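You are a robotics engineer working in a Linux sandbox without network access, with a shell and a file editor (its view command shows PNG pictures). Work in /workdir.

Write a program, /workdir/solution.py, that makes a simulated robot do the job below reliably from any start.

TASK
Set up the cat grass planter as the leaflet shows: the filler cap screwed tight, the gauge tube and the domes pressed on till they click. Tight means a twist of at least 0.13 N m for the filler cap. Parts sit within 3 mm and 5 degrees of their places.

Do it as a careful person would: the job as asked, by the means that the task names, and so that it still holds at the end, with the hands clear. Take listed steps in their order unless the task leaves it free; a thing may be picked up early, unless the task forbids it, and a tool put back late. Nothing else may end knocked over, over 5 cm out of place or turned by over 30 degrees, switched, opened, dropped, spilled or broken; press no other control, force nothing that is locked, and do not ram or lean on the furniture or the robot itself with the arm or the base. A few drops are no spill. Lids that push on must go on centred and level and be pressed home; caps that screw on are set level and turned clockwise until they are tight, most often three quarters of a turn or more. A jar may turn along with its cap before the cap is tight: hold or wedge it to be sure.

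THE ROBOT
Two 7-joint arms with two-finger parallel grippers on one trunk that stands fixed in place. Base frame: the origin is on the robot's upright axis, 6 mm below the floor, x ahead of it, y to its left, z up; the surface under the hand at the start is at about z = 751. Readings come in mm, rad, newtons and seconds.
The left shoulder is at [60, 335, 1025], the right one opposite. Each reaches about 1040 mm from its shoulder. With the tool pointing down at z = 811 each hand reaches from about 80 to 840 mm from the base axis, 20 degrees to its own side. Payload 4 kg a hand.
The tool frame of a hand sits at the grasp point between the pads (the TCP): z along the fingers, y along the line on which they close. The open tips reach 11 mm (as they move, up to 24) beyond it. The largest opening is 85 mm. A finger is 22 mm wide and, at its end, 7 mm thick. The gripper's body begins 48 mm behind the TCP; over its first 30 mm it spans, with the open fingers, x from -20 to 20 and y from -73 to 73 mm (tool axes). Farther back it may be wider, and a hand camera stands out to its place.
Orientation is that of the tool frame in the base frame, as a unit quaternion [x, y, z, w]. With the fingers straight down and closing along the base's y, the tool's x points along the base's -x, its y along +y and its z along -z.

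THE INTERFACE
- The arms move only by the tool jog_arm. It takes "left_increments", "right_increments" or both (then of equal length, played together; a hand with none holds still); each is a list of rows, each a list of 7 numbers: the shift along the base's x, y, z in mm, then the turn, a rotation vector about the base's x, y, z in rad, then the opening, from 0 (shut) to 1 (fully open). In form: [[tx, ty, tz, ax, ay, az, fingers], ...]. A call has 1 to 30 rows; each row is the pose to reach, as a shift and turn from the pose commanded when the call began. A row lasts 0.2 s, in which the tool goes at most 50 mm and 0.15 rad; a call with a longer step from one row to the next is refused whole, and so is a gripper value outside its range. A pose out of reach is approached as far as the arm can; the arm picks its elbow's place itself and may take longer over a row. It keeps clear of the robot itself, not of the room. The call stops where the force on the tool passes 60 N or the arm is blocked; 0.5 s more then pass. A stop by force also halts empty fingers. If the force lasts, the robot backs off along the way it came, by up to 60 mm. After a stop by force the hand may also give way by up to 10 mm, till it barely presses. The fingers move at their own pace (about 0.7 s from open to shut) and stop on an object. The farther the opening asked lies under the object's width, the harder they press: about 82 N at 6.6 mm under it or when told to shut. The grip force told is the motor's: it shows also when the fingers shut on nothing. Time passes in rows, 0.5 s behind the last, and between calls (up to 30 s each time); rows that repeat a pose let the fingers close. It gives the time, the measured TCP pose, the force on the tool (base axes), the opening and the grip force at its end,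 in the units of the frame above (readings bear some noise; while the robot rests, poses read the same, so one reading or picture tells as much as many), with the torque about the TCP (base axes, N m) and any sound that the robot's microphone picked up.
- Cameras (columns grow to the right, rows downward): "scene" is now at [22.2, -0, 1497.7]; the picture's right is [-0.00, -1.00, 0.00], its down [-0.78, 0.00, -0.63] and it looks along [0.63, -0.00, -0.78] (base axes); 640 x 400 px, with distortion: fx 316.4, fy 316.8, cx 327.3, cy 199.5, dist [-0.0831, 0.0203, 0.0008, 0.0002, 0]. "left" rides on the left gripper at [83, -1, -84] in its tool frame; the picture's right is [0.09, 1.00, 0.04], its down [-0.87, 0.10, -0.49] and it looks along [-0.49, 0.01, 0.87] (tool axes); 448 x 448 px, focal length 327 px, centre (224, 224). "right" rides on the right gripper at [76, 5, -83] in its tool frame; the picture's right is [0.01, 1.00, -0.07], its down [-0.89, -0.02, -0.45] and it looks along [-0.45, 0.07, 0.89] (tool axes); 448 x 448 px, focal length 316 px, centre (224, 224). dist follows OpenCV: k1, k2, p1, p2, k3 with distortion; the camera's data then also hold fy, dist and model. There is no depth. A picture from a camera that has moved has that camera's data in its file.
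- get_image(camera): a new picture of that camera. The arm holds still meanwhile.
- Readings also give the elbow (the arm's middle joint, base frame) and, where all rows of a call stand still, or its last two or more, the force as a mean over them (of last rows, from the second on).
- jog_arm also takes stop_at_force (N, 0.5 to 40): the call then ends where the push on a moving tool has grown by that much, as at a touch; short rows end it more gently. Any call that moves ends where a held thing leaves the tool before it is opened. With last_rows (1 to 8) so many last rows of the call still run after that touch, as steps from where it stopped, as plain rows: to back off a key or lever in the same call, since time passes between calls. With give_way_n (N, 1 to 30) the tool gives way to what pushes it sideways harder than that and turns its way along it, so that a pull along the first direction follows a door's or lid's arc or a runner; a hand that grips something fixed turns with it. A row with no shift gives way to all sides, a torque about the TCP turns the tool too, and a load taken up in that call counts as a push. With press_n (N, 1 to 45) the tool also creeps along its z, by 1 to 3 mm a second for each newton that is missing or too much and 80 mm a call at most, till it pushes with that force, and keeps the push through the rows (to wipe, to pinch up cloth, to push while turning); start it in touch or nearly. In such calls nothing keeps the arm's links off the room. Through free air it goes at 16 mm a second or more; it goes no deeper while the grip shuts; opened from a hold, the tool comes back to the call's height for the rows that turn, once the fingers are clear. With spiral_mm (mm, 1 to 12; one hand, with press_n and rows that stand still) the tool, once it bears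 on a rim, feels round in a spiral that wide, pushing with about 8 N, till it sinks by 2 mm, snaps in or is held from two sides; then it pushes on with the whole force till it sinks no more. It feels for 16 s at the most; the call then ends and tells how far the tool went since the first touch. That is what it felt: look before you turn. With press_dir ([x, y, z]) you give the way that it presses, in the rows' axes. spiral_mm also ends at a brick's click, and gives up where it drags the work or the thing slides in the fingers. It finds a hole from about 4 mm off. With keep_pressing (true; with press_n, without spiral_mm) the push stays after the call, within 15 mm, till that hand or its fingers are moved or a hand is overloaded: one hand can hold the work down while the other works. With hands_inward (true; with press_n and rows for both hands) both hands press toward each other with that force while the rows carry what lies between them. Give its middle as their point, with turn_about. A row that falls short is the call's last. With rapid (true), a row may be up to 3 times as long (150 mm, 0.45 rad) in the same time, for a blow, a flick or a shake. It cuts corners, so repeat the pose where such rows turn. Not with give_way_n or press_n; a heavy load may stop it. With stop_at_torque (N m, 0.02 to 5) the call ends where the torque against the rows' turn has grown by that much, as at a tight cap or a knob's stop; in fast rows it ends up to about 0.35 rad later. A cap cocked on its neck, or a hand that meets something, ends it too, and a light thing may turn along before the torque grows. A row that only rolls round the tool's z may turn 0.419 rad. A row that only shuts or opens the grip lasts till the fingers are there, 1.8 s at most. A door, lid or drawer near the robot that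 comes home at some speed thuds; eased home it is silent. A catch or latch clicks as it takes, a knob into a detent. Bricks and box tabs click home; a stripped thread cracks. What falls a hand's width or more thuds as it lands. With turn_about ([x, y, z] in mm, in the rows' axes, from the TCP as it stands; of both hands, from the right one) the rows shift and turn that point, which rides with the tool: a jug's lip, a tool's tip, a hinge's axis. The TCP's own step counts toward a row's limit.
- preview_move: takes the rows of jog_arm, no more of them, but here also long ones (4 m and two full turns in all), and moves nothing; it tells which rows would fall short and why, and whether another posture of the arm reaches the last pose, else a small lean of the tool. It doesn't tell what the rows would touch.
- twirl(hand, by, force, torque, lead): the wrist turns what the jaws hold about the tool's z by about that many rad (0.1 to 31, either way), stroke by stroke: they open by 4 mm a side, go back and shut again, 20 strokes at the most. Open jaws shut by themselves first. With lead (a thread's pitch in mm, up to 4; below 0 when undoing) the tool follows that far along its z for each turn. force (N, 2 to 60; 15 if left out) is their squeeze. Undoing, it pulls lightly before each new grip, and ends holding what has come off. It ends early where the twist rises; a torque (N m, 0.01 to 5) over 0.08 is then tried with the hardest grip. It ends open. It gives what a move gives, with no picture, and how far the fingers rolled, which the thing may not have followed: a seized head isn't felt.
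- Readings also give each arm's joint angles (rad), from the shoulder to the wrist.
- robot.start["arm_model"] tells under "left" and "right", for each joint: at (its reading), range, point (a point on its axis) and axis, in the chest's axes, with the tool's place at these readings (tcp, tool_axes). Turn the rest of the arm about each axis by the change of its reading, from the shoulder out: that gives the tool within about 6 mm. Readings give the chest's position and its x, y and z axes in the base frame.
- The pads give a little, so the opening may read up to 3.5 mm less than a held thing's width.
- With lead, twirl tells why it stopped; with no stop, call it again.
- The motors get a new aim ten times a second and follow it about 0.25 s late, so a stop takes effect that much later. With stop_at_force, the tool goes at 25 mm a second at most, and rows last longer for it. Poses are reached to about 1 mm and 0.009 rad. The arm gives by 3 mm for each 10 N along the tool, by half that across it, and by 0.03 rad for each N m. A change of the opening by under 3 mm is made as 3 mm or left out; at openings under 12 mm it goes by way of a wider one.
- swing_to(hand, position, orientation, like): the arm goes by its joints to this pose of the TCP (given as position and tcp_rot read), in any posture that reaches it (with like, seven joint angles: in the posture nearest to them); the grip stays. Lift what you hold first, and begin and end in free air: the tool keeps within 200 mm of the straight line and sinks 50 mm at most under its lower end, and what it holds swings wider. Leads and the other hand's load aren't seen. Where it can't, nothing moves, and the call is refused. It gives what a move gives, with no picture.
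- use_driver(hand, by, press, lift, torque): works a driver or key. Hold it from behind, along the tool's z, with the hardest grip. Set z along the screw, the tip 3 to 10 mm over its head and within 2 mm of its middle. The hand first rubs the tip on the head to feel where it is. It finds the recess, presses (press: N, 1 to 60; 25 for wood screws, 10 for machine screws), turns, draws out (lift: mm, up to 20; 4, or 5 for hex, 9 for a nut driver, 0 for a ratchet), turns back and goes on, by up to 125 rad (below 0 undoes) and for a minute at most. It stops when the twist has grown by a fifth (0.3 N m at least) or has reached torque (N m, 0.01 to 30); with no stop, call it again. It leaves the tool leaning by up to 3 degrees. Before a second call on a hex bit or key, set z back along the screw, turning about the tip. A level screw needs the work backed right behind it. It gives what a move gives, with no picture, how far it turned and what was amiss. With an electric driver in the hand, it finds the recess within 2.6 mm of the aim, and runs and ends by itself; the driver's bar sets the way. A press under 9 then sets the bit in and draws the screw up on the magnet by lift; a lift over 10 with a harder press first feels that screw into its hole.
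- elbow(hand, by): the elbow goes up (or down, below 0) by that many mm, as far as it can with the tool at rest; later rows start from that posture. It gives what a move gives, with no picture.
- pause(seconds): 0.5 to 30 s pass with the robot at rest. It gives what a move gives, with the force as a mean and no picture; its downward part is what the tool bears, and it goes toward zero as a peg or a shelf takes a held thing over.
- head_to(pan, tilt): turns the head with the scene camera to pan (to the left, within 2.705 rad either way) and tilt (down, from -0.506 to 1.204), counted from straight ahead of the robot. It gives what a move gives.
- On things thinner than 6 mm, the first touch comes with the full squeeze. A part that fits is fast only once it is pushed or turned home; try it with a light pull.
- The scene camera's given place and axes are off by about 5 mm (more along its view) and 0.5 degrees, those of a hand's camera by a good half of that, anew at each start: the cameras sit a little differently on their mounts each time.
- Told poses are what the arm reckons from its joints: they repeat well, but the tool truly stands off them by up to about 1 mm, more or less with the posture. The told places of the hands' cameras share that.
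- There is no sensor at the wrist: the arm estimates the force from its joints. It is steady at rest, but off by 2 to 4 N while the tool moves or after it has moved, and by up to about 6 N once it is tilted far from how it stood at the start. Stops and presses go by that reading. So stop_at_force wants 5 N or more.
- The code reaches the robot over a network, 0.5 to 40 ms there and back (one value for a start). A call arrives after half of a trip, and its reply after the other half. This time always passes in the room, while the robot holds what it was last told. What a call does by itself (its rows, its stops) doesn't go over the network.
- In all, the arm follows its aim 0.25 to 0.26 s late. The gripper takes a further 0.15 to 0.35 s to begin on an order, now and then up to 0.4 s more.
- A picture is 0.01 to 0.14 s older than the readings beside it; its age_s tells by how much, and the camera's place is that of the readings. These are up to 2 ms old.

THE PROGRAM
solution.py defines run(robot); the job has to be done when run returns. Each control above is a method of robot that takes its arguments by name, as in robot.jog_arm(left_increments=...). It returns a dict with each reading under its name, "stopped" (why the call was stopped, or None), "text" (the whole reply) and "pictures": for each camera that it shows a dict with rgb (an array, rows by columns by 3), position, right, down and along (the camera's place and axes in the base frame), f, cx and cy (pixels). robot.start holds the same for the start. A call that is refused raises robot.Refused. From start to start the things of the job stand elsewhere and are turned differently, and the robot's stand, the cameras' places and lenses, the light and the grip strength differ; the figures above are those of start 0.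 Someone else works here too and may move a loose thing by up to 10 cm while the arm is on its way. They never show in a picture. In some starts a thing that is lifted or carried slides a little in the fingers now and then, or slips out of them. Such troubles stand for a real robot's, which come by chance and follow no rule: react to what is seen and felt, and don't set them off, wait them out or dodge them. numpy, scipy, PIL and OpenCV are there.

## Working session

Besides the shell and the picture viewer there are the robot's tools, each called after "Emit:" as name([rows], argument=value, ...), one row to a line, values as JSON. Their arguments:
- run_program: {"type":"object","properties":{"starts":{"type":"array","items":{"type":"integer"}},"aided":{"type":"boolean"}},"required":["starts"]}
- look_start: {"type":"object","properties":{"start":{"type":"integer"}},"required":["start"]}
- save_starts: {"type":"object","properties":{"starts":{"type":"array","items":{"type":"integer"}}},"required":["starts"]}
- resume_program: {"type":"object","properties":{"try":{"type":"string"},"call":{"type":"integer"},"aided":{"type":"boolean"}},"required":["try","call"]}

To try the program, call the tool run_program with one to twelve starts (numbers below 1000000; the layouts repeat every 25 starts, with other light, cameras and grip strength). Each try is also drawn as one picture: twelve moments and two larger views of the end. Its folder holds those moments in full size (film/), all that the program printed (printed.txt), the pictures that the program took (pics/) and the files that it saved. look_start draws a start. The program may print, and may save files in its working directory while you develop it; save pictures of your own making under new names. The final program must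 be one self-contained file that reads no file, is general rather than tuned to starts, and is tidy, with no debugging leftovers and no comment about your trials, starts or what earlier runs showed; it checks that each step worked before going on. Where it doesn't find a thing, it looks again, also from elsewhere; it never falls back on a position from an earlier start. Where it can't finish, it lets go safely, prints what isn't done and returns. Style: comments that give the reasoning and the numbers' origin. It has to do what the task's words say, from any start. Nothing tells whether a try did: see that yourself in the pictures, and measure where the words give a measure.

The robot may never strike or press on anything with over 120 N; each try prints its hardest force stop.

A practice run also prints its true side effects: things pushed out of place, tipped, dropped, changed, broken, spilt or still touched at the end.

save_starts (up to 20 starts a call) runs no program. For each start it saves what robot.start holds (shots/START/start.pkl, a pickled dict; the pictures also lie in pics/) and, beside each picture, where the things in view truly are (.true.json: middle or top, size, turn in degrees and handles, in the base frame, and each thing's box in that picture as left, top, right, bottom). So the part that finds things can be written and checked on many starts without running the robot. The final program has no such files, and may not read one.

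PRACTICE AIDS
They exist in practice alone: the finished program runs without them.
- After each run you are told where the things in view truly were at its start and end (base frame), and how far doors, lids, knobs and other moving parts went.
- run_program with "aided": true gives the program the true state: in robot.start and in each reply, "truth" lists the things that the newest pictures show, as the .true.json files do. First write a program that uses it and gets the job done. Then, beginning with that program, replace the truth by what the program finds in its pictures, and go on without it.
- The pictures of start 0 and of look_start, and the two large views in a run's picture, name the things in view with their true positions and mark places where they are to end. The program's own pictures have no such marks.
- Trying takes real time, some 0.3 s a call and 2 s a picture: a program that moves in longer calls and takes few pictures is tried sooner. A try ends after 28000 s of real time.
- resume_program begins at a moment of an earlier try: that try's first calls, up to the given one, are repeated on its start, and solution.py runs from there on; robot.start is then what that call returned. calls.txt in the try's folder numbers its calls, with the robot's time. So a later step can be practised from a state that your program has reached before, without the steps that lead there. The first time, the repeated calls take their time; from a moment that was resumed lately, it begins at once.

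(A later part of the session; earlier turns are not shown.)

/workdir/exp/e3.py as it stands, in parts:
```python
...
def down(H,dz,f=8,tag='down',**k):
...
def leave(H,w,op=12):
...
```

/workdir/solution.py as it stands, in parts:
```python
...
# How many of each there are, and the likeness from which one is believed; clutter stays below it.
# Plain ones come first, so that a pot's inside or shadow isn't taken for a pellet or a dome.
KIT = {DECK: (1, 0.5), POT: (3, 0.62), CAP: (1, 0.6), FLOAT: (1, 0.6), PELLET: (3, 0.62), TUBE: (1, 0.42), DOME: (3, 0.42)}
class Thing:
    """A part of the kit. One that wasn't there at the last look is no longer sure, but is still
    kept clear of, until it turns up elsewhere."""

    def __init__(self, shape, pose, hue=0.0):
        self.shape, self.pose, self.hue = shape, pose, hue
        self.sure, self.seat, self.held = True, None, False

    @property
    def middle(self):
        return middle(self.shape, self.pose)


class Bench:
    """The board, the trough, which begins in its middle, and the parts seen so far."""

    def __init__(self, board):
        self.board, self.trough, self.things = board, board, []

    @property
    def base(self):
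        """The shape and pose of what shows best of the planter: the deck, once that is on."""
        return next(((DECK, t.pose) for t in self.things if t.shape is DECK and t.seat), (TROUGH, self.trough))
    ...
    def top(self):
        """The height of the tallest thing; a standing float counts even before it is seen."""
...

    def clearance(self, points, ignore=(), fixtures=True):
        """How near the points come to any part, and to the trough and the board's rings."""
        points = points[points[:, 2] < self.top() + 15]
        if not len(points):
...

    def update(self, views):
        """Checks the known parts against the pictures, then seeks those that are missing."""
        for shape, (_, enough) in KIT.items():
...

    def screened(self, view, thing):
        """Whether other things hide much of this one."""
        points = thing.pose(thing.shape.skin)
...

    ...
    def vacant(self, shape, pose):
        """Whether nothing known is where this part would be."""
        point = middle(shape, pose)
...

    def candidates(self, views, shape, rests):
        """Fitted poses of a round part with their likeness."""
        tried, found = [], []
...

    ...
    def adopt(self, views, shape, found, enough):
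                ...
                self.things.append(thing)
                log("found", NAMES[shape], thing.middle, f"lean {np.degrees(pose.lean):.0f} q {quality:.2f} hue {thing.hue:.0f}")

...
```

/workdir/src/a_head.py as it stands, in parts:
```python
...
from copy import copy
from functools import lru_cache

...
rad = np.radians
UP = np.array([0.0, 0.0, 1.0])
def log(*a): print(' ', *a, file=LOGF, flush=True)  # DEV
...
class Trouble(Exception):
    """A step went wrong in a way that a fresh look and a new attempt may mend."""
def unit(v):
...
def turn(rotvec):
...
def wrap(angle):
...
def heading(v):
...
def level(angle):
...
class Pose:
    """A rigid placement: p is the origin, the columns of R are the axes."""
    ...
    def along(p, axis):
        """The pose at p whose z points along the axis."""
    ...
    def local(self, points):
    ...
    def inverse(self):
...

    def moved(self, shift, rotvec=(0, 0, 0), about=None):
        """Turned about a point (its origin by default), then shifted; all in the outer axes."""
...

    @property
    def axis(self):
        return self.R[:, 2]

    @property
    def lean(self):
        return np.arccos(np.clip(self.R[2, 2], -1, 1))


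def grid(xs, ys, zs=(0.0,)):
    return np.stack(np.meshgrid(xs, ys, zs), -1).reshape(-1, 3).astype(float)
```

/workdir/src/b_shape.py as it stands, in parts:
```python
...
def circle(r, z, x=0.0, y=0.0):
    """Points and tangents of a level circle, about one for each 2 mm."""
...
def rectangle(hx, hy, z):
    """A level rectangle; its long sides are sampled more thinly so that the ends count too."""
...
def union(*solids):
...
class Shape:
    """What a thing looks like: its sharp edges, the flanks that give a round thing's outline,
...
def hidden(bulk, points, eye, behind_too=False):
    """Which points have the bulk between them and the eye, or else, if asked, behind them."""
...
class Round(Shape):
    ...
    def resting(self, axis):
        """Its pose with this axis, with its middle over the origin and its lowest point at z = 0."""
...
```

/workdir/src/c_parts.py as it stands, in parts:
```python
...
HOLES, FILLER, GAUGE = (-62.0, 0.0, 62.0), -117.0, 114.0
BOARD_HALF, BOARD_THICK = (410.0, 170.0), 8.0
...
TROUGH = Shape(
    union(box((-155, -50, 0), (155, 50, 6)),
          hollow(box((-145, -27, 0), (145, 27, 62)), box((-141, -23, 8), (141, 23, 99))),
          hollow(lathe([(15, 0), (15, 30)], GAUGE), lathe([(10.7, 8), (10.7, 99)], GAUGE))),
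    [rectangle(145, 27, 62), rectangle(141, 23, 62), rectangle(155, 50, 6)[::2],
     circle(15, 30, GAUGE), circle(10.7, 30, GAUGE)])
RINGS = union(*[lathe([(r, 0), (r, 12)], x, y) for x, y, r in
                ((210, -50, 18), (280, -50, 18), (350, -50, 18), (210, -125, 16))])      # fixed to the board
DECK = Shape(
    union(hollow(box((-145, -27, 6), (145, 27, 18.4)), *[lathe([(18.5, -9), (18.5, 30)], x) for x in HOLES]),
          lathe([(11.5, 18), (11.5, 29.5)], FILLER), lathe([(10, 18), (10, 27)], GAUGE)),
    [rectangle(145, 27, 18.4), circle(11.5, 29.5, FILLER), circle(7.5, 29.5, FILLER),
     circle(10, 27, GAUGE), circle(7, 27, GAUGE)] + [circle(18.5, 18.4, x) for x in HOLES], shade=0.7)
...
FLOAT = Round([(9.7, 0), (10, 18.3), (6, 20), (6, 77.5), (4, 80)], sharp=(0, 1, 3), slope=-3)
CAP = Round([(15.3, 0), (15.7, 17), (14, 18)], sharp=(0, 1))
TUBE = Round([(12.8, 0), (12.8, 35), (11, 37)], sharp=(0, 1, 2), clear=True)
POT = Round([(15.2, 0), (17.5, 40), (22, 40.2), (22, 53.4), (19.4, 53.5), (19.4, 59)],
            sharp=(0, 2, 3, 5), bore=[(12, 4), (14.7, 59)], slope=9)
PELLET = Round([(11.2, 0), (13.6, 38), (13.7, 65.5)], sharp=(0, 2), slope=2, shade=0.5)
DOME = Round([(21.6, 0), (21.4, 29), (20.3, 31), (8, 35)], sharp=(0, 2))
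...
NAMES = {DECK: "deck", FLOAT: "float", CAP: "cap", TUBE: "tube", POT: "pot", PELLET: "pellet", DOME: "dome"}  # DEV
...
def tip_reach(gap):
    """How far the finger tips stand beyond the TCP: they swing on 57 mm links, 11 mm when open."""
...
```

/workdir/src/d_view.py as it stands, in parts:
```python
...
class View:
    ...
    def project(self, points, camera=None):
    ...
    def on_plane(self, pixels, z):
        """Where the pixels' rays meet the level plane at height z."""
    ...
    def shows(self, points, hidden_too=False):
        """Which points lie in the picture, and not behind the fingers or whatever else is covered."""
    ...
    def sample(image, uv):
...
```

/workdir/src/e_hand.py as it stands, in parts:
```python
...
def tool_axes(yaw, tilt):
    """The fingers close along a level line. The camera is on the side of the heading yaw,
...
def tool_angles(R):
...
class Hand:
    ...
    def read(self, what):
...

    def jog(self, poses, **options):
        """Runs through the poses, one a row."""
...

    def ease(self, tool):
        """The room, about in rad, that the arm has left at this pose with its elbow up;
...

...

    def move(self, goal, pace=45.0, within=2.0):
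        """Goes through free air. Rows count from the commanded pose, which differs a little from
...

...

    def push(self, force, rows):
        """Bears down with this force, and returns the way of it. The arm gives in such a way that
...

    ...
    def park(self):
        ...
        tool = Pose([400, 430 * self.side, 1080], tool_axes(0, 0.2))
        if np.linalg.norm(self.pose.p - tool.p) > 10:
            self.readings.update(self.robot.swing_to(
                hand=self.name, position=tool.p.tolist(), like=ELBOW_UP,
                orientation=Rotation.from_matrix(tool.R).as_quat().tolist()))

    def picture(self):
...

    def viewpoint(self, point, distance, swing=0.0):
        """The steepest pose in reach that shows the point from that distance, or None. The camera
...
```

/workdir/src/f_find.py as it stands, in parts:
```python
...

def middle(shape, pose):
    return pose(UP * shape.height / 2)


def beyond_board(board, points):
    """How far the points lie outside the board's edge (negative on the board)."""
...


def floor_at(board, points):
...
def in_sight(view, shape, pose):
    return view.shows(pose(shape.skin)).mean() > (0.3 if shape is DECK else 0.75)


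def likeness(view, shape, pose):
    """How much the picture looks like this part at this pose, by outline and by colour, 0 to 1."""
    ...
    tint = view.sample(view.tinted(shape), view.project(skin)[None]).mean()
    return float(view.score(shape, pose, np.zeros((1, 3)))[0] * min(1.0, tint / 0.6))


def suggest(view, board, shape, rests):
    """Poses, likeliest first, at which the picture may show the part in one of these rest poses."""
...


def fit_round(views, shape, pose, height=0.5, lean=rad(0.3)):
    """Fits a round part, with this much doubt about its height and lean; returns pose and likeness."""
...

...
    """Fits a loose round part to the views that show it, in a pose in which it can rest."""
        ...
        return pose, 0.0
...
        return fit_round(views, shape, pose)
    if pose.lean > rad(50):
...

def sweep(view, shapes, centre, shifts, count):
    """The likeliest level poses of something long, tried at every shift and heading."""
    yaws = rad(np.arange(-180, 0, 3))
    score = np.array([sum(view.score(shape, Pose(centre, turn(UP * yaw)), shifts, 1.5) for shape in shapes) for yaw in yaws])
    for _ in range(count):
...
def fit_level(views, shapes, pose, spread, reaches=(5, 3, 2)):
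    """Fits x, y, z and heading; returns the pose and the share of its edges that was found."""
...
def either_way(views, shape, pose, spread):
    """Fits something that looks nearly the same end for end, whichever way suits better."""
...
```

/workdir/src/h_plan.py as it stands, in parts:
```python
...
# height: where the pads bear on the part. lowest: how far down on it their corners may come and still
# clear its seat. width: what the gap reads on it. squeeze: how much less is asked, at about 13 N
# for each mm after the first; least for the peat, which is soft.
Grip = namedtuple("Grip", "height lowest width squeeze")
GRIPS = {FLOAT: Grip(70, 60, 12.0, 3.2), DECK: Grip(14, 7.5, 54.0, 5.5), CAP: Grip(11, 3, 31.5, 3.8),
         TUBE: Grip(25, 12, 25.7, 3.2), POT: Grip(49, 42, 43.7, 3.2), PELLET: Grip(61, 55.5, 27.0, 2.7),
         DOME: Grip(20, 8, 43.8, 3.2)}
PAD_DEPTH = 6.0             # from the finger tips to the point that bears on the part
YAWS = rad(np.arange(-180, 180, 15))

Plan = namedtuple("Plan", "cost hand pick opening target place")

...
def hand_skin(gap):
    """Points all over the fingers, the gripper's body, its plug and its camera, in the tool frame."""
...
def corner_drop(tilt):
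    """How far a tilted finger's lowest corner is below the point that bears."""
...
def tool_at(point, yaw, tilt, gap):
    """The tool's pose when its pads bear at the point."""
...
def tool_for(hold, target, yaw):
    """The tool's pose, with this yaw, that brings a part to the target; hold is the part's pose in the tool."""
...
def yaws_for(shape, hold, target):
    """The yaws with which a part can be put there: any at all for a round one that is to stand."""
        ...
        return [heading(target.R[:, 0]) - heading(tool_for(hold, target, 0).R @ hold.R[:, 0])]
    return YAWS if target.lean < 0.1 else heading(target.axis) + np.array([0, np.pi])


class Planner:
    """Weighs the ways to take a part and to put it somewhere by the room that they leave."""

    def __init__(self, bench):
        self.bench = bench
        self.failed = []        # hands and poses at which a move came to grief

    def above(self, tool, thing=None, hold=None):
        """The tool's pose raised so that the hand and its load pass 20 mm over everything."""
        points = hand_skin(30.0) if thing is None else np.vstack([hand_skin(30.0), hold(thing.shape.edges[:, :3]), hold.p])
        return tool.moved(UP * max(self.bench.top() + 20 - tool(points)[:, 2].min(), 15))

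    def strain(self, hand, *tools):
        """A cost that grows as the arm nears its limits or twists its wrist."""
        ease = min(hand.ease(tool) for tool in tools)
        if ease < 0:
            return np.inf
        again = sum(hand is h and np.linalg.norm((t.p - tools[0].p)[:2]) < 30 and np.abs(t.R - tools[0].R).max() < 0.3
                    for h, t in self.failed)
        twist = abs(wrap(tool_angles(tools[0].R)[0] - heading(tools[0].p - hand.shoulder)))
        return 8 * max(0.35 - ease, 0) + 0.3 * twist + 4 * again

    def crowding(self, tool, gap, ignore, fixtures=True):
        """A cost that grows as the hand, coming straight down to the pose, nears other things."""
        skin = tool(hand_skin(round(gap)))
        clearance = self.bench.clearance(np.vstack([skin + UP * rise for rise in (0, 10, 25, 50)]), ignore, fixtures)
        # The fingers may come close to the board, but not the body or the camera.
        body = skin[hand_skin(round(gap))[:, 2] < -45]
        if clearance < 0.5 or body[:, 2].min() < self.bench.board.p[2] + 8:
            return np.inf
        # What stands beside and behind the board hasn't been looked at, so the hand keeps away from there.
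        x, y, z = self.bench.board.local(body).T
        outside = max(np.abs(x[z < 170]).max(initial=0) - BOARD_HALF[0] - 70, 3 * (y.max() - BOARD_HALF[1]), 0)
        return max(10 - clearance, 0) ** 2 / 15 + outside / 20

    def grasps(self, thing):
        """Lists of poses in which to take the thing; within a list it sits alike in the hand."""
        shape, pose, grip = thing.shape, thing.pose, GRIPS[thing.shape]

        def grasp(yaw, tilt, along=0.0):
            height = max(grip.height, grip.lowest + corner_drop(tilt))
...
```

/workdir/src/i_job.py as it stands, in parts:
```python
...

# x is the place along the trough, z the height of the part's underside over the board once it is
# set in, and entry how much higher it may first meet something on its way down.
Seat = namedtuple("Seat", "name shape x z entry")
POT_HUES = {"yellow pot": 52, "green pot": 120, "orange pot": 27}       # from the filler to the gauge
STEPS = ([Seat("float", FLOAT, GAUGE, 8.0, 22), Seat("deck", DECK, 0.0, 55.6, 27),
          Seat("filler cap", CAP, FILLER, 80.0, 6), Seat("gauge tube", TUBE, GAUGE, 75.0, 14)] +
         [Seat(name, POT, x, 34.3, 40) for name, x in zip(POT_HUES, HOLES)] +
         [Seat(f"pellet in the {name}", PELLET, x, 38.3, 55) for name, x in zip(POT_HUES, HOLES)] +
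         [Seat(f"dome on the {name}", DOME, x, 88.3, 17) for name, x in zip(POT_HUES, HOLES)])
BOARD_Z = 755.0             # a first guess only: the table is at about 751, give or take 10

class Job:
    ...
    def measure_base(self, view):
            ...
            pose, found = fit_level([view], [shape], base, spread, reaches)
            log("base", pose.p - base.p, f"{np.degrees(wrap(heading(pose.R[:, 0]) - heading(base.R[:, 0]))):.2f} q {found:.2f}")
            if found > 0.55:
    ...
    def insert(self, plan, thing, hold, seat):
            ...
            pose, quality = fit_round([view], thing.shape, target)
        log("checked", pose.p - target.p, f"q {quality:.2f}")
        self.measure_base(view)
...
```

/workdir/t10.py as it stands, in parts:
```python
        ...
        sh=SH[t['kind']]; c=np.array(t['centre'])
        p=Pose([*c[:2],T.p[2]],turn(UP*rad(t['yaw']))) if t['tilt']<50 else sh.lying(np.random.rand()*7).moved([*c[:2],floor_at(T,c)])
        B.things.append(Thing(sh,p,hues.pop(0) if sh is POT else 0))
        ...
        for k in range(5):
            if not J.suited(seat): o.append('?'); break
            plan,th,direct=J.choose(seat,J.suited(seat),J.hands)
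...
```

```bash
cd /workdir && python3 - <<'E'
p='src/c_parts.py'; s=open(p).read()
s=s.replace("(22, 40.2), (22, 53.4), (19.4, 53.5), (19.4, 59)]","(21.8, 40.2), (21.8, 53.4), (19.2, 53.5), (19.2, 59)]").replace("(14.7, 59)","(14.5, 59)")
s=s.replace("[rectangle(145, 27, 62), rectangle(141, 23, 62), rectangle(155, 50, 6)[::2],\n     circle(15, 30, GAUGE), circle(10.7, 30, GAUGE)]","[rectangle(145, 27, 61), rectangle(141, 23, 61), rectangle(155, 50, 5)[::2],\n     circle(15, 29, GAUGE), circle(10.7, 29, GAUGE)]")
s=s.replace("(155, 50, 6)),","(155, 50, 5)),").replace("(145, 27, 62)), box","(145, 27, 61)), box").replace("(15, 0), (15, 30)]","(15, 0), (15, 29)]")
open(p,'w').write(s)

p='src/e_hand.py'; s=open(p).read()
a=s.index("    def jog("); b=s.index("    def ease(")
s=s[:a]+'''    @property
    def gripping(self):
        return self.read("gripper_force") > 2.5 and self.gap > 5

    def jog(self, poses, **options):
        """Runs through the poses, one a row; tells why it stopped early, if it did."""
        here = self.pose
        rows = [[*(q.p - here.p), *Rotation.from_matrix(q.R @ here.R.T).as_rotvec(), self.opening / 85] for q in poses]
        reply = self.robot.jog_arm(**{f"{self.name}_increments": np.array(rows).tolist()}, **options)
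        self.readings.update(reply)
        self.heard += str(reply.get("heard") or "")
        if (reply["stopped"] and 'asked' not in reply["stopped"]) or reply.get("heard"): log("   reply:", reply["stopped"], reply.get("heard"))  # DEV
        if "left the tool" in (reply["stopped"] or ""):
            raise Trouble("it slipped out of the fingers")
        return reply["stopped"]

'''+s[b:]
a=s.index("    def move("); b=s.index("    def push(")
s=s[:a]+'''    def move(self, goal, pace=45.0, within=2.5):
        """Goes through free air. Rows count from the commanded pose, which differs from the
        measured one after a push; so it goes again for whatever is left."""
        for _ in range(4):
            path = self.path(self.pose, goal, pace)
            if self.jog((path + path[-1:])[:30]):
                raise Trouble(f"the {self.name} arm met something")
            if np.linalg.norm(self.pose.p - goal.p) < within and np.abs(self.pose.R - goal.R).max() < 0.01 * within:
                return
        raise Trouble(f"the {self.name} arm fell short")

    def lower(self, goal, beyond=0.0, force=8.0):
        """Gets in line over the goal, then goes down slowly to it and so much beyond, or until it
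        touches; tells whether it touched."""
        drop = self.pose.p[2] - goal.p[2]
        heights = np.linspace(drop, -beyond, int(np.clip((drop + beyond) / 4, 2, 29)) + 1)[1:]
        return bool(self.jog([goal.moved(UP * z) for z in [*heights, -beyond]], stop_at_force=force))

'''+s[b:]
s=s.replace("def push(self, force, rows):","def push(self, force, rows=6):")
s=s.replace('''        if np.linalg.norm(self.pose.p - tool.p) > 10:
''','''        if np.linalg.norm(self.pose.p - tool.p) > 10:
            if self.pose.p[2] < 990:
                # A swing may sink by 50 mm, so it begins from higher up.
                self.jog(self.path(self.pose, self.pose.moved(70 * UP + 30 * unit(tool.p - self.pose.p))))
''')
a=s.index("    def viewpoint(")
s=s[:a]+'''    def viewpoint(self, point, distance, swing, slant):
        """A pose in reach that shows the point from that distance, or None. The camera sits near
        (79, 0, -84), and the part of its picture that the fingers leave free is centred 15 degrees
        off the tool's axis. swing turns the view from the line of the arm, slant from the vertical."""
        sight = np.array([79, 0, -84]) + distance * np.array([-np.sin(rad(15)), 0, np.cos(rad(15))])
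        for share in 1.0, 0.6, 0.3, 0.0:
            for tilt in rad([15, 8, 22, 30, 0, 38, 46]) + slant:
                R = tool_axes(heading(point - self.shoulder) + swing * share, tilt)
                tool = Pose(point - R @ sight, R)
                if self.ease(tool) > 0.1 and tilt < rad(50):
                    return tool
        return None
'''
open(p,'w').write(s)

p='src/f_find.py'; s=open(p).read()
s=s.replace('''    return view.shows(pose(shape.skin)).mean() > (0.3 if shape is DECK else 0.75)''','''    near = np.linalg.norm(pose.p - view.camera.p) < SIGHT
    return near and view.shows(pose(shape.skin)).mean() > (0.3 if shape is DECK else 0.75)''')
s=s.replace("def middle(shape, pose):","SIGHT = 520.0       # farther off than this, a part is too few pixels wide to be told for sure\n\n\ndef middle(shape, pose):")
s=s.replace("min(1.0, tint / 0.6))","min(1.0, tint / (0.3 if shape.clear else 0.6)))")
a=s.index("def suggest("); b=s.index("def fit_round(")
s=s[:a]+'''def suggest(view, shape, rests, grounds):
    """Poses, likeliest first, at which the picture may show the part in one of these rest poses.
    Each ground is a height and a test for the points that it lies under."""
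    tinted = view.tinted(shape)
    pixels = 2 * np.argwhere(cv2.blur(tinted, (15, 15))[::2, ::2] > 0.15)[:, ::-1]
    tile = pixels // 64 @ [1, 100]
    found = []
    for rest, (z, under) in product(rests, grounds):
        up = middle(shape, rest)[2]
        spots = view.on_plane(pixels, z + up) - UP * up
        possible = under(spots) & (np.linalg.norm(spots - view.camera.p, axis=1) < SIGHT)
        for t in np.unique(tile[possible]):
            near = spots[possible & (tile == t)]
            near = near[view.sample(tinted, view.project(rest(shape.skin) + near[:, None])).mean(1) > 0.45]
            if len(near):
                centre = near.mean(0)
                score = view.score(shape, rest.moved(centre), near - centre)
                found.append((score.max(), rest.moved(near[score.argmax()])))
    return [pose for score, pose in sorted(found, key=lambda f: -f[0]) if score > 0.4]


'''+s[b:]
s=s.replace('''def sweep(view, shapes, centre, shifts, count):
    """The likeliest level poses of something long, tried at every shift and heading."""
    yaws = rad(np.arange(-180, 0, 3))
''','''def sweep(view, shapes, centre, shifts, count, yaws=rad(np.arange(-180, 0, 3))):
    """The likeliest level poses of something long, tried at every shift and heading."""
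''')
s=s.replace('''def settle(views, board, shape, pose):''','''def near_edge(board, shape, pose):
    return -12 < beyond_board(board, middle(shape, pose)) < shape.radius + 15


def settle(views, board, shape, pose):''').replace("    if not -12 < beyond_board(board, middle(shape, pose)) < shape.radius + 15:\n        return fit_round","    if not near_edge(board, shape, pose):\n        return fit_round")
s=s.replace('''def beyond_board(''','''def end_for_end(shape, pose):
    return pose * Pose(UP * shape.height, turn([np.pi, 0, 0]))


def beyond_board(''',1)
open(p,'w').write(s)
E
sed -i 's/^from functools import lru_cache/from functools import lru_cache\nfrom itertools import product/' src/a_head.py
cat > src/g_bench.py <<'E'


# ---------------------------------------------------------------- what lies where

# How many of each there are, and the likeness from which one is believed; clutter stays below it.
# Plain ones come first, so that a pot's inside or shadow isn't taken for a pellet or a dome.
KIT = {DECK: (1, 0.5), POT: (3, 0.62), CAP: (1, 0.6), FLOAT: (1, 0.6), PELLET: (3, 0.62), TUBE: (1, 0.45), DOME: (3, 0.42)}

# The leaflet's steps. x is the place along the trough, z the height of the part's underside over
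# the board once it is set in, and entry how much higher it may first meet something on its way down.
Seat = namedtuple("Seat", "name shape x z entry")
POT_HUES = {"yellow pot": 52, "green pot": 120, "orange pot": 27}       # from the filler to the gauge
STEPS = ([Seat("float", FLOAT, GAUGE, 8.0, 22), Seat("deck", DECK, 0.0, 56.0, 27),
          Seat("filler cap", CAP, FILLER, 80.0, 6), Seat("gauge tube", TUBE, GAUGE, 75.5, 14)] +
         [Seat(name, POT, x, 33.6, 40) for name, x in zip(POT_HUES, HOLES)] +
         [Seat(f"pellet in the {name}", PELLET, x, 38.3, 55) for name, x in zip(POT_HUES, HOLES)] +
         [Seat(f"dome on the {name}", DOME, x, 88.3, 17) for name, x in zip(POT_HUES, HOLES)])


class Thing:
    """A part of the kit."""

    def __init__(self, shape, pose, hue=0.0):
        self.shape, self.pose, self.hue = shape, pose, hue
        self.sure = True        # false while it has gone from its place, which is still kept clear of
        self.plain = True       # false if it may lie askew, and wants a close look before it is taken
        self.views = []         # the pictures of that close look
        self.hold = None        # its pose in the tool while a hand has it
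        self.seat = None

    @property
    def middle(self):
        return middle(self.shape, self.pose)


class Bench:
    """The board, the trough, which begins in its middle, and the parts seen so far."""

    def __init__(self, board):
        self.board, self.trough, self.things = board, board, []
        self.mirages = []       # shapes and places that a closer look didn't bear out

    def loose(self, shape=None):
        return [t for t in self.things if shape in (None, t.shape) and not t.seat and not t.hold]

    def seated(self, shape, x):
        return next((t for t in self.things if t.seat and t.shape is shape and t.seat.x == x), None)

    def missing(self, shape):
        return KIT[shape][0] - sum(t.sure for t in self.things if t.shape is shape)

    def suited(self, seat):
        """The loose parts that may go in the seat. Pots are told apart by the order of their hues."""
        if seat.shape is not POT:
            return self.loose(seat.shape)
        pots = sorted((t for t in self.things if t.shape is POT), key=lambda t: t.hue)
        return [pots[sorted(POT_HUES, key=POT_HUES.get).index(seat.name)]]

    def top(self):
        """The height of the tallest thing; a standing float counts even before it is seen."""
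        return max([self.board.p[2] + FLOAT.height] + [t.pose(t.shape.edges[::5, :3])[:, 2].max() + 3 for t in self.things if not t.hold])

    def clearance(self, points, ignore=(), fixtures=True):
        """How near the points come to any part, and to the trough and the board's rings."""
        solids = [(t.shape.bulk, t.pose, t.shape.radius + t.shape.height) for t in self.things
                  if t not in ignore and not t.hold]
        solids += [(TROUGH.bulk, self.trough, 180), (RINGS, self.board, 380)] * fixtures
        nearest, points = 99.0, points[points[:, 2] < self.board.p[2] + 150]
        for bulk, pose, size in solids:
            near = points[np.abs(points - pose.p).max(1) < size + 45]
            nearest = bulk(pose.local(near)).min(initial=nearest)
        return nearest

    # ---- the planter

    @property
    def base(self):
        """The pose of what shows best of the planter: the trough, or the deck once that is on."""
        deck = self.seated(DECK, 0)
        return deck.pose if deck else self.trough

    def over_planter(self, points):
        return (np.abs(self.trough.local(points)[..., :2]) < (147, 29)).all(-1)

    def seat_pose(self, seat):
        pot = self.seated(POT, seat.x)
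        spot = pot.pose.p if pot else self.base([seat.x, 0, 0])
        return Pose([*spot[:2], self.board.p[2] + seat.z], self.base.R)

    def in_seat(self, thing, seat):
        """Whether a loose part is where it belongs, as it may be after slipping from the fingers."""
        target = self.seat_pose(seat)
        turned = thing.shape is DECK and thing.pose.R[:, 0] @ target.R[:, 0] < np.cos(rad(1.5))
        return np.linalg.norm(thing.middle - middle(thing.shape, target)) < 3 and thing.pose.lean < rad(5) and not turned

    def planter(self, only=None):
        """The planter, as far as it is built, as one shape in the base's frame; with the edges of
        only one part if so asked. Long edges are thinned out, as they look alike all along."""
        shape = DECK if self.seated(DECK, 0) else TROUGH
        parts = [(t, self.base.inverse() * t.pose) for t in self.things if t.seat and t.shape not in (DECK, TUBE, DOME)]
        lengthwise = np.abs(shape.edges[:, 3]) == 1
        edges = [] if only else [shape.edges[lengthwise][::2], shape.edges[~lengthwise]]
        for thing, pose in parts:
            own = np.hstack([pose(thing.shape.edges[:, :3]), thing.shape.edges[:, 3:] @ pose.R.T])
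            edges += [own[own[:, 2] > 25]] * (only in (None, thing))
        bulks = [lambda P, bulk=t.shape.bulk, pose=pose: bulk(pose.local(P)) for t, pose in parts]
        return Shape(union(shape.bulk, *bulks), edges, shade=shape.shade)

    def track(self, view, far=False):
        """Measures the planter's place afresh, near its last one or far round; tells whether it was
        found. The trough slides easily, and this also takes out the arm's error in this posture."""
        shape, base = self.planter(), self.base
        if far:
            guesses = sweep(view, [shape], base.p, grid(*[np.arange(-130, 131, 3)] * 2), 5,
                            heading(base.R[:, 0]) + rad(np.arange(-40, 41, 2)))
        else:
            shifts = grid(np.arange(-18, 19, 1.5), np.arange(-12, 13, 1.5)) @ base.R.T
            guesses = base, base.moved(shifts[view.score(shape, base, shifts).argmax()])
        fits = [fit_level([view], [shape], guess, [1.5, 1.5, 0.4, rad(1)]) for guess in guesses]
        pose, found = max(fits, key=lambda f: f[1] - 0.005 * min(np.linalg.norm(f[0].p - base.p), 15))
        log("base", pose.p - base.p, f"{np.degrees(wrap(heading(pose.R[:, 0]) - heading(base.R[:, 0]))):.2f} q {found:.2f}")
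        if found < 0.45:
            return False
        change = pose * base.inverse()
        change.p[2] = 0
        self.trough = change * self.trough
        for thing in self.things:
            if thing.seat:
                thing.pose = change * thing.pose
        return True

    def centre(self, view, thing):
        """Measures where a part sits within the play of its seat; tells whether it was seen there."""
        if thing.shape is DECK:
            pose, found = fit_level([view], [DECK], thing.pose, [1, 1, 0.01, rad(0.3)])
            shift = pose.p - thing.pose.p
        else:
            pose, found = fit_level([view], [self.planter(thing)], self.base, [0.8, 0.8, 0.01, 1e-5])
            shift = pose.p - self.base.p
        log("centre", NAMES[thing.shape], shift, f"q {found:.2f}")
        if found > 0.3:
            thing.pose = thing.pose.moved(shift)
        return found > 0.3

    # ---- the loose parts

    def update(self, views):
        """Checks the known parts against the pictures, then seeks those that are missing."""
        for thing in self.loose():
            clear = [view for view in views if in_sight(view, thing.shape, thing.pose) and not self.screened(view, thing)]
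            if clear and thing.sure:
                pose, quality = self.refine(clear, thing.shape, thing.pose)
                thing.sure = quality > 0.85 * KIT[thing.shape][1] and np.linalg.norm(pose.p - thing.pose.p) < 7
                if thing.sure:
                    thing.pose = self.refine(clear + thing.views, thing.shape, thing.pose)[0] if thing.views else pose
                if not thing.sure: log("gone", NAMES[thing.shape], thing.middle, pose.p - thing.pose.p, f"q {quality:.2f}")  # DEV
        z = self.board.p[2]
        grounds = [(z, lambda P: (beyond_board(self.board, P) < 4) & ~self.over_planter(P)),
                   (z - BOARD_THICK, lambda P: np.abs(beyond_board(self.board, P) - 200) < 200)]
        for shape in KIT:
            self.seek(views, shape, grounds)

    def seek_on_planter(self, view, seat, try_seat):
        """Seeks a part that fell: in its seat, in the trough or across it, on the deck or the pots."""
        shape = seat.shape
        if try_seat and in_sight(view, shape, self.seat_pose(seat)):
            self.adopt([view], shape, [self.refine([view], shape, self.seat_pose(seat))], 0.8 * KIT[shape][1], anywhere=True)
        heights = [59] if shape is DECK else [8] if shape is FLOAT else [74, 93]
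        self.seek([view], shape, [(self.board.p[2] + z, self.over_planter) for z in heights])

    def screened(self, view, thing):
        """Whether other things hide much of this one."""
        points = thing.pose(thing.shape.skin)
        others = [(t.shape, t.pose) for t in self.things if t is not thing and t.sure and
                  np.linalg.norm(t.middle - thing.middle) < 160 + t.shape.radius] + [(TROUGH, self.trough)]
        return np.any([hidden(shape.bulk, pose.local(points), pose.local(view.camera.p))
                       for shape, pose in others], axis=0).mean() > 0.3

    @staticmethod
    def refine(views, shape, pose):
        if shape is DECK:
            return fit_level(views, [DECK], pose, [3, 3, 0.5, rad(2)])
        return fit_round(views, shape, pose)

    def vacant(self, shape, pose):
        """Whether nothing known is where this part would be."""
        point = middle(shape, pose)
        for t in self.things:
            at = t.pose.local(point)
            if t.shape is DECK:
                inside = (np.abs(at[:2]) < (145, 27)).all() and not t.seat
            else:
                inside = t.shape.solid(at) < min(shape.radius, 14) - 5
            if inside and t.sure and not t.hold:
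                return False
        return not any(s is shape and np.linalg.norm(point - p) < 10 for s, p in self.mirages)

    def candidates(self, views, shape, rests, grounds):
        """Fitted poses of a round part with their likeness."""
        tried, found = [], []
        for view in views:
            for pose in [p for p in suggest(view, shape, rests, grounds)[:60] if self.vacant(shape, p)][:12]:
                if not any(np.linalg.norm(pose.p - p.p) < 8 and pose.axis @ p.axis > 0.9 for p in tried):
                    tried.append(pose)
                    found.append(settle(views, self.board, shape, pose))
        return found

    @staticmethod
    def deck_candidates(views, z, under):
        found = []
        for view in views:
            spots = view.on_plane(grid(np.arange(60, 390, 4), np.arange(20, 330, 4))[:, :2], z + 18) - UP * 18
            spots = spots[under(spots)]
            if len(spots) and not any(quality > 0.65 for _, quality in found):
                centre = view.on_plane(np.array([224, 140]), z)
                found += [either_way([view], DECK, pose, [3, 3, 0.5, rad(2)])
                          for pose in sweep(view, [DECK], centre, spots - centre, 2) if view.shows(pose(DECK.skin)).mean() > 0.9]
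        return found

    def seek(self, views, shape, grounds):
        """Adds what it can find of the missing parts of this shape, standing or else lying."""
        if not self.missing(shape):
            return
        if shape is DECK:
            found = self.deck_candidates(views, *grounds[0])
        else:
            found = self.candidates(views, shape, [shape.resting(UP)], grounds)
            self.adopt(views, shape, found, KIT[shape][1] + (1 if shape is TUBE else 0.15))
            if self.missing(shape):
                # A dome is so round that it passes for lying from any side.
                lying = self.candidates(views, shape, [shape.lying(yaw) for yaw in rad(np.arange(0, 360, 20))], grounds)
                found += [(pose, quality - 0.15 * (shape is DOME)) for pose, quality in lying]
        self.adopt(views, shape, found, KIT[shape][1])

    def adopt(self, views, shape, found, enough, anywhere=False):
        for pose, quality in sorted(found, key=lambda f: -f[1]):
            if quality > enough and self.missing(shape) and (anywhere or self.vacant(shape, pose)):
                thing = Thing(shape, pose, self.hue(views, pose) if shape is POT else 0.0)
                gone = [t for t in self.loose(shape) if not t.sure]
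                if gone:
                    self.things.remove(min(gone, key=lambda t: np.linalg.norm(t.middle - thing.middle) + 20 * abs(t.hue - thing.hue)))
                thing.plain = not gone and pose.lean < 0.07 and (shape is DECK or not near_edge(self.board, shape, pose))
                self.things.append(thing)
                log("found", NAMES[shape], thing.middle.round(), f"lean {np.degrees(pose.lean):.0f} q {quality:.2f} hue {thing.hue:.0f}")

    def examine(self, thing, views):
        """Finds from pictures from two sides how a part lies; it may lean on anything."""
        shape = thing.shape
        views = [view for view in views if in_sight(view, shape, thing.pose)]
        if not views:
            pose, quality = thing.pose, 0.0
        elif shape is DECK:
            pose, quality = fit_level(views, [DECK], thing.pose, [3, 3, 4, rad(2)])
        else:
            guesses = [thing.pose] + [end_for_end(shape, thing.pose)] * bool(thing.pose.lean > 1)
            fits = [settle(views, self.board, shape, guess) for guess in guesses]
            # A free fit always does a little better, so it has to do clearly better to be believed.
            free = [fit_round(views, shape, guess.moved(0, tip, thing.middle), 6, rad(12))
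                    for guess in guesses for tip in [0 * UP, *(0.3 * level(a) for a in rad([0, 90, 180, 270]))]]
            log("examine", np.round([q for _, q in fits + free], 2))
            pose, quality = max(fits + [(pose, quality - 0.07) for pose, quality in free], key=lambda f: f[1])
        log("examined", NAMES[shape], middle(shape, pose), f"lean {np.degrees(pose.lean):.0f} to {np.degrees(heading(pose.axis)):.0f} q {quality:.2f}")
        if quality > 0.8 * KIT[shape][1]:
            thing.pose, thing.views, thing.plain = pose, views, True
        else:
            thing.sure = False
            self.mirages.append((shape, thing.middle))

    @staticmethod
    def hue(views, pose):
        collar = pose(circle(17, 54)[:, :3])
        return np.median([view.sample(view.hsv, np.round(view.project(collar))[None])[0, :, 0]
                          for view in views if in_sight(view, POT, pose)] or 0)
E
python3 - <<'E'
p='/workdir/src/h_plan.py'; s=open(p).read()
s=s.replace('''width: what the gap reads on it. squeeze: how much less is asked, at about 13 N
# for each mm after the first; least for the peat, which is soft.''','''width: what the gap reads on it. squeeze: how much less is asked; 3.6 mm gives
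# 20 to 25 N, and less on the peat, which is soft.''')
a=s.index("GRIPS = {"); b=s.index("PAD_DEPTH =")
s=s[:a]+'''GRIPS = {FLOAT: Grip(70, 60, 12.0, 3.6), DECK: Grip(14, 7.5, 54.0, 5.5), CAP: Grip(11, 3, 31.5, 3.6),
         TUBE: Grip(25, 8, 25.7, 3.6), POT: Grip(49, 42, 43.7, 3.6), PELLET: Grip(61, 55.5, 26.0, 3.6),
         DOME: Grip(20, 8, 43.8, 3.6)}
'''+s[b:]
s=s.replace('"cost hand pick opening target place")','"cost hand thing pick opening target place seat")')
s=s.replace("return YAWS if target.lean < 0.1 else","return YAWS if np.sin(target.lean) < 0.1 else")
a=s.index("class Planner:")
s=s[:a]+'''class Planner:
    """Weighs the ways to take a part and to put it somewhere by the room that they leave."""

    def __init__(self, bench):
        self.bench = bench
        self.failed = []        # hands and poses at which a move came to grief

    def above(self, tool, thing=None, hold=None, top=None):
        """The tool's pose raised so that the hand and its load pass 18 mm over everything."""
        points = hand_skin(30.0)[::3] if thing is None else np.vstack([hand_skin(30.0)[::3], hold(thing.shape.edges[::3, :3]), hold.p])
        return tool.moved(UP * max((top or self.bench.top()) + 18 - tool.p[2] - (points @ tool.R[2]).min(), 15))

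    def strain(self, hand, *tools):
        """A cost that grows as the arm nears its limits or twists its wrist."""
        ease = min(hand.ease(tool) for tool in tools)
        if ease < 0:
            return np.inf
        again = sum(hand is h and np.linalg.norm((t.p - tools[0].p)[:2]) < 30 and np.abs(t.R - tools[0].R).max() < 0.3
                    for h, t in self.failed)
        twist = abs(wrap(tool_angles(tools[0].R)[0] - heading(tools[0].p - hand.shoulder)))
        return 8 * max(0.35 - ease, 0) + 0.3 * twist + 4 * again

    def crowding(self, tool, gap, ignore, fixtures=True):
        """A cost that grows as the hand, coming straight down to the pose, nears other things."""
        board, skin = self.bench.board, tool(hand_skin(round(gap)))
        # The fingers may come close to the board, but not the body or the camera.
        body = skin[hand_skin(round(gap))[:, 2] < -45]
        if (skin[:, 2] < floor_at(board, skin)).any() or body[:, 2].min() < board.p[2] + 8:
            return np.inf
        clearance = self.bench.clearance(np.vstack([skin + UP * rise for rise in (0, 10, 25, 50)]), ignore, fixtures)
        # What stands beside and behind the board hasn't been looked at, so the hand keeps away from there.
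        x, y, z = board.local(body).T
        outside = max(np.abs(x[z < 170]).max(initial=0) - BOARD_HALF[0] - 70, 3 * (y.max() - BOARD_HALF[1]), 0)
        return np.inf if clearance < 0.5 else max(10 - clearance, 0) ** 2 / 15 + outside / 20

    def grasps(self, thing):
        """Lists of poses in which to take the thing, each with a cost; within a list it sits alike in the hand."""
        shape, pose, grip, board = thing.shape, thing.pose, GRIPS[thing.shape], self.bench.board

        def grasp(yaw, tilt, height=None, along=0.0):
            if height is None:
                height = max(grip.height, grip.lowest + corner_drop(tilt))
            point = pose([along, 0, height])
            floor = floor_at(board, point + (grip.width / 2 + 25) * unit(board.p - point))
            point[2] = max(point[2], floor + 1.5 + corner_drop(tilt))
            return tool_at(point, yaw, tilt, grip.width)

        if shape is DECK:
            return [(abs(along) / 30, [grasp(heading(pose.R[:, 0]) + side, tilt, along=along)])
                    for side in (0, np.pi) for tilt in rad([0, 15, 30, 45]) for along in (0, -31, 31)]
        if pose.lean < 0.07:
            return [(0, [grasp(yaw, tilt) for yaw in YAWS]) for tilt in rad([0, 10, 20, 30, 40])]
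        if np.sin(pose.lean) < 0.07:
            return [(0, [grasp(yaw, tilt, 0.4 * shape.height) for yaw in YAWS]) for tilt in rad([-45, -30, 30, 45, 55])]
        # The fingers close across a leaning or lying part, so that a swing of the wrist rights it.
        # The tube, which is alike all along, can be drawn out of a tight place by either end.
        heights = [(0, None)] if pose.lean < rad(50) else [(0, min(grip.height, 0.8 * shape.height))]
        heights += [(0.5, 18), (1, 11), (2, 34), (2, 3), (4, 40), (4, -3)] * (shape is TUBE)
        return [(cost, [grasp(heading(pose.axis) + side, tilt, height)])
                for cost, height in heights for side in (0, np.pi) for tilt in rad(np.arange(-45, 61, 7.5))]

    def picks(self, hands, thing):
        """For each hand and each way of holding the thing, the best pose and opening to take it with."""
        width, top = GRIPS[thing.shape].width, self.bench.top()
        for hand, (extra, family) in product(hands, self.grasps(thing)):
            strains = [self.strain(hand, tool, self.above(tool, thing, tool.inverse() * thing.pose, top)) for tool in family]
            best = (np.inf,)
            for i, (spare, tight) in product(np.argsort(strains), [(16, 0), (10, 1), (6, 3)]):
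                cost = extra + strains[i] + tight
                if cost < best[0]:
                    cost += self.crowding(family[i], width + spare, [thing])
                if cost < best[0]:
                    best = (cost, hand, family[i], width + spare)
            if best[0] < np.inf:
                yield best

    def placing(self, hand, thing, hold, start, targets, seat=None, limit=np.inf):
        """The cost, target and tool pose of the best way to put down a thing held so, if there is
        one that costs less than the limit. Each target is a pose and a cost."""
        best, grip, top = (limit, None, None), GRIPS[thing.shape], self.bench.top()
        ignore = [thing] + [t for t in self.bench.things if seat and t.seat and (t.shape is DECK or t.seat.x == seat.x)]
        for target, extra in sorted(targets, key=lambda t: t[1]):
            options = []
            for yaw in yaws_for(thing.shape, hold, target) if extra < best[0] else ():
                tool = tool_for(hold, target, yaw)
                tilt = tool_angles(tool.R)[1]
                pads = tool(UP * (tip_reach(grip.width) - PAD_DEPTH))[2] - target.p[2]
                # Over a seat the camera has to look down, and the finger tips have to stay clear.
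                apt = tilt > rad(-10) and pads - corner_drop(tilt) > grip.lowest - 2 if seat else tilt > rad(-48)
                if apt and tilt < rad(62):
                    strain = self.strain(hand, tool, self.above(tool, thing, hold, top))
                    options.append((strain + extra + 1.5 * abs(tilt - rad(15)), tool))
            for cost, tool in sorted(options, key=lambda option: option[0]):
                if cost < best[0]:
                    cost += self.crowding(tool, grip.width + 9, ignore, fixtures=not seat)
                if cost < best[0]:
                    way = hand.path(self.above(start, thing, hold, top), self.above(tool, thing, hold, top))
                    if min(hand.ease(pose) for pose in way) > -0.03:
                        best = (cost, target, tool)
        return best

    def free_spots(self, thing):
        """Places on the board with room all round, best in front of the trough; each with a cost."""
        spots = self.bench.board(grid(np.arange(-360, 361, 30), np.arange(-120, 121, 20)))
        room = np.array([self.bench.clearance(spot + grid([0], [0], [5, 20, 45]), [thing]) for spot in spots])
        cost = np.linalg.norm(spots - self.bench.board([0, -110, 0]), axis=1) / 200
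        cost += np.maximum(thing.shape.radius + 40 - room, 0) / 10
        return [(spots[i], cost[i]) for i in np.argsort(cost) if room[i] > thing.shape.radius + 12][:20]

    def halts(self, thing):
        """Targets, with their costs, on which to put a part down so as to take it anew: the deck
        turned round, others standing, or else lying with the top toward the robot, which is how
        they are easiest to stand up."""
        if thing.shape is DECK:
            return [(thing.pose.moved(0, UP * np.pi), 3)]
        spots = self.free_spots(thing)
        return ([(Pose(spot), cost + 3) for spot, cost in spots] +
                [(thing.shape.lying(np.pi + off).moved(spot), cost + 5 + 2 * abs(off)) for spot, cost in spots for off in YAWS[::2]])

    def choose(self, hands, things, seat=None):
        """The cheapest plan to bring one of the things to the seat, or else to a halt; or None."""
        plan = None
        for direct, thing in product((True, False) if seat else (False,), things):
            # The tube lies truly level, so it alone is held well enough to be set in as it is taken.
            ready = thing.pose.lean < 0.07 or thing.shape is TUBE
            if not ready if direct else plan and plan.cost < 4:
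                continue
            targets = [(self.bench.seat_pose(seat), 0)] if direct else self.halts(thing)
            for cost, hand, pick, opening in sorted(self.picks(hands, thing), key=lambda p: p[0]):
                more, target, place = self.placing(hand, thing, pick.inverse() * thing.pose, pick, targets,
                                                   seat if direct else None, plan.cost - cost if plan else np.inf)
                if place:
                    plan = Plan(cost + more, hand, thing, pick, opening, target, place, seat if direct else None)
        return plan

    def make_room(self, hands, thing):
        """A plan to move a near neighbour of the thing out of the way, or None."""
        others = sorted((t for t in self.bench.loose() if t is not thing and t.sure and t.shape is not DECK),
                        key=lambda t: np.linalg.norm(t.middle - thing.middle))
        plans = (self.choose(hands, [t]) for t in others if np.linalg.norm(t.middle - thing.middle) < 90)
        return next((plan for plan in plans if plan), None)
'''
open(p,'w').write(s)
p='/workdir/t10.py'; s=open(p).read()
a=s.index("            if not J.suited(seat)")
s=s[:a]+'''            if not B.loose(seat.shape) or (seat.shape is POT and B.missing(POT)): o.append('?'); break
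            plan=J.planner.choose(J.hands,B.suited(seat),seat) or J.planner.make_room(J.hands,B.suited(seat)[0])
            if not plan: o.append(NAMES[seat.shape]+':NONE'); break
            th=plan.thing
            if plan.cost>2 or seat.shape is TUBE: o.append(f"{NAMES[th.shape][:3]}{'' if plan.seat else '*'}:{plan.hand.name[0]}{np.degrees(tool_angles(plan.pick.R)[1]):.0f}>{np.degrees(tool_angles(plan.place.R)[1]):.0f}/{plan.cost:.1f}")
            th.pose=plan.target
            if plan.seat: th.seat=seat; break
    print(s,*o,round(time.time()-t0),flush=True)
'''
s=s.replace("sh.lying(np.random.rand()*7)","sh.lying(rad(t['yaw']+180*np.random.randint(2)))")
open(p,'w').write(s)
p='/workdir/src/i_job.py'; s=open(p).read()
a=s.index("# x is the place along"); b=s.index("BOARD_Z =")
open(p,'w').write(s[:a]+s[b:])
E
cd /workdir; (python3 t10.py $(seq 0 2 24) > /tmp/a &  python3 t10.py $(seq 1 2 24) > /tmp/b; wait; sort -n /tmp/a /tmp/b)
```

```text
0 tub*:r15>15/11.3 tub:r-45>45/1.6 7
1 tub:r-30>60/2.6 2
2 tub*:r-15>-15/7.6 tub:l-45>45/2.4 3
3 dec:l30>30/2.2 tub*:r-7>-7/7.7 tub:l-45>45/3.7 3
4 pel*:r10>10/3.4 dom*:r20>20/3.8 tub*:l45>45/21.7 tub:l-45>45/1.5 8
5 tub:r-30>60/1.9 3
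6 tub*:r-15>-15/9.8 tub:r-45>45/3.8 6
7 tub*:r15>15/11.9 tub:l-45>45/2.9 7
8 tub*:r15>15/5.5 tub:r-38>52/1.9 4
9 tub:r-45>45/1.6 2
10 tub:r-30>60/4.0 4
11 dec*:l0>0/4.3 tub:r-30>60/4.0 2
12 tub:l10>10/0.2 1
13 tub:r-30>60/5.1 2
14 tub:r-30>60/1.9 3
15 tub*:r7>7/7.9 tub:r-45>45/1.8 6
16 tub:l20>20/0.3 1
17 dec:l15>15/3.1 tub*:r15>15/9.8 tub:r-30>60/2.0 6
18 tub:r-45>45/3.7 2
19 tub:r-30>60/4.2 3
20 tub*:r7>7/6.1 tub:r-45>45/3.4 5
21 tub*:l23>23/7.9 tub:l-45>45/1.7 5
22 tub:r-45>45/4.5 3
23 tub*:r15>15/5.9 tub:r-45>45/2.1 5
24 tub*:r-45>45/15.8 tub:r20>20/0.3 6
```

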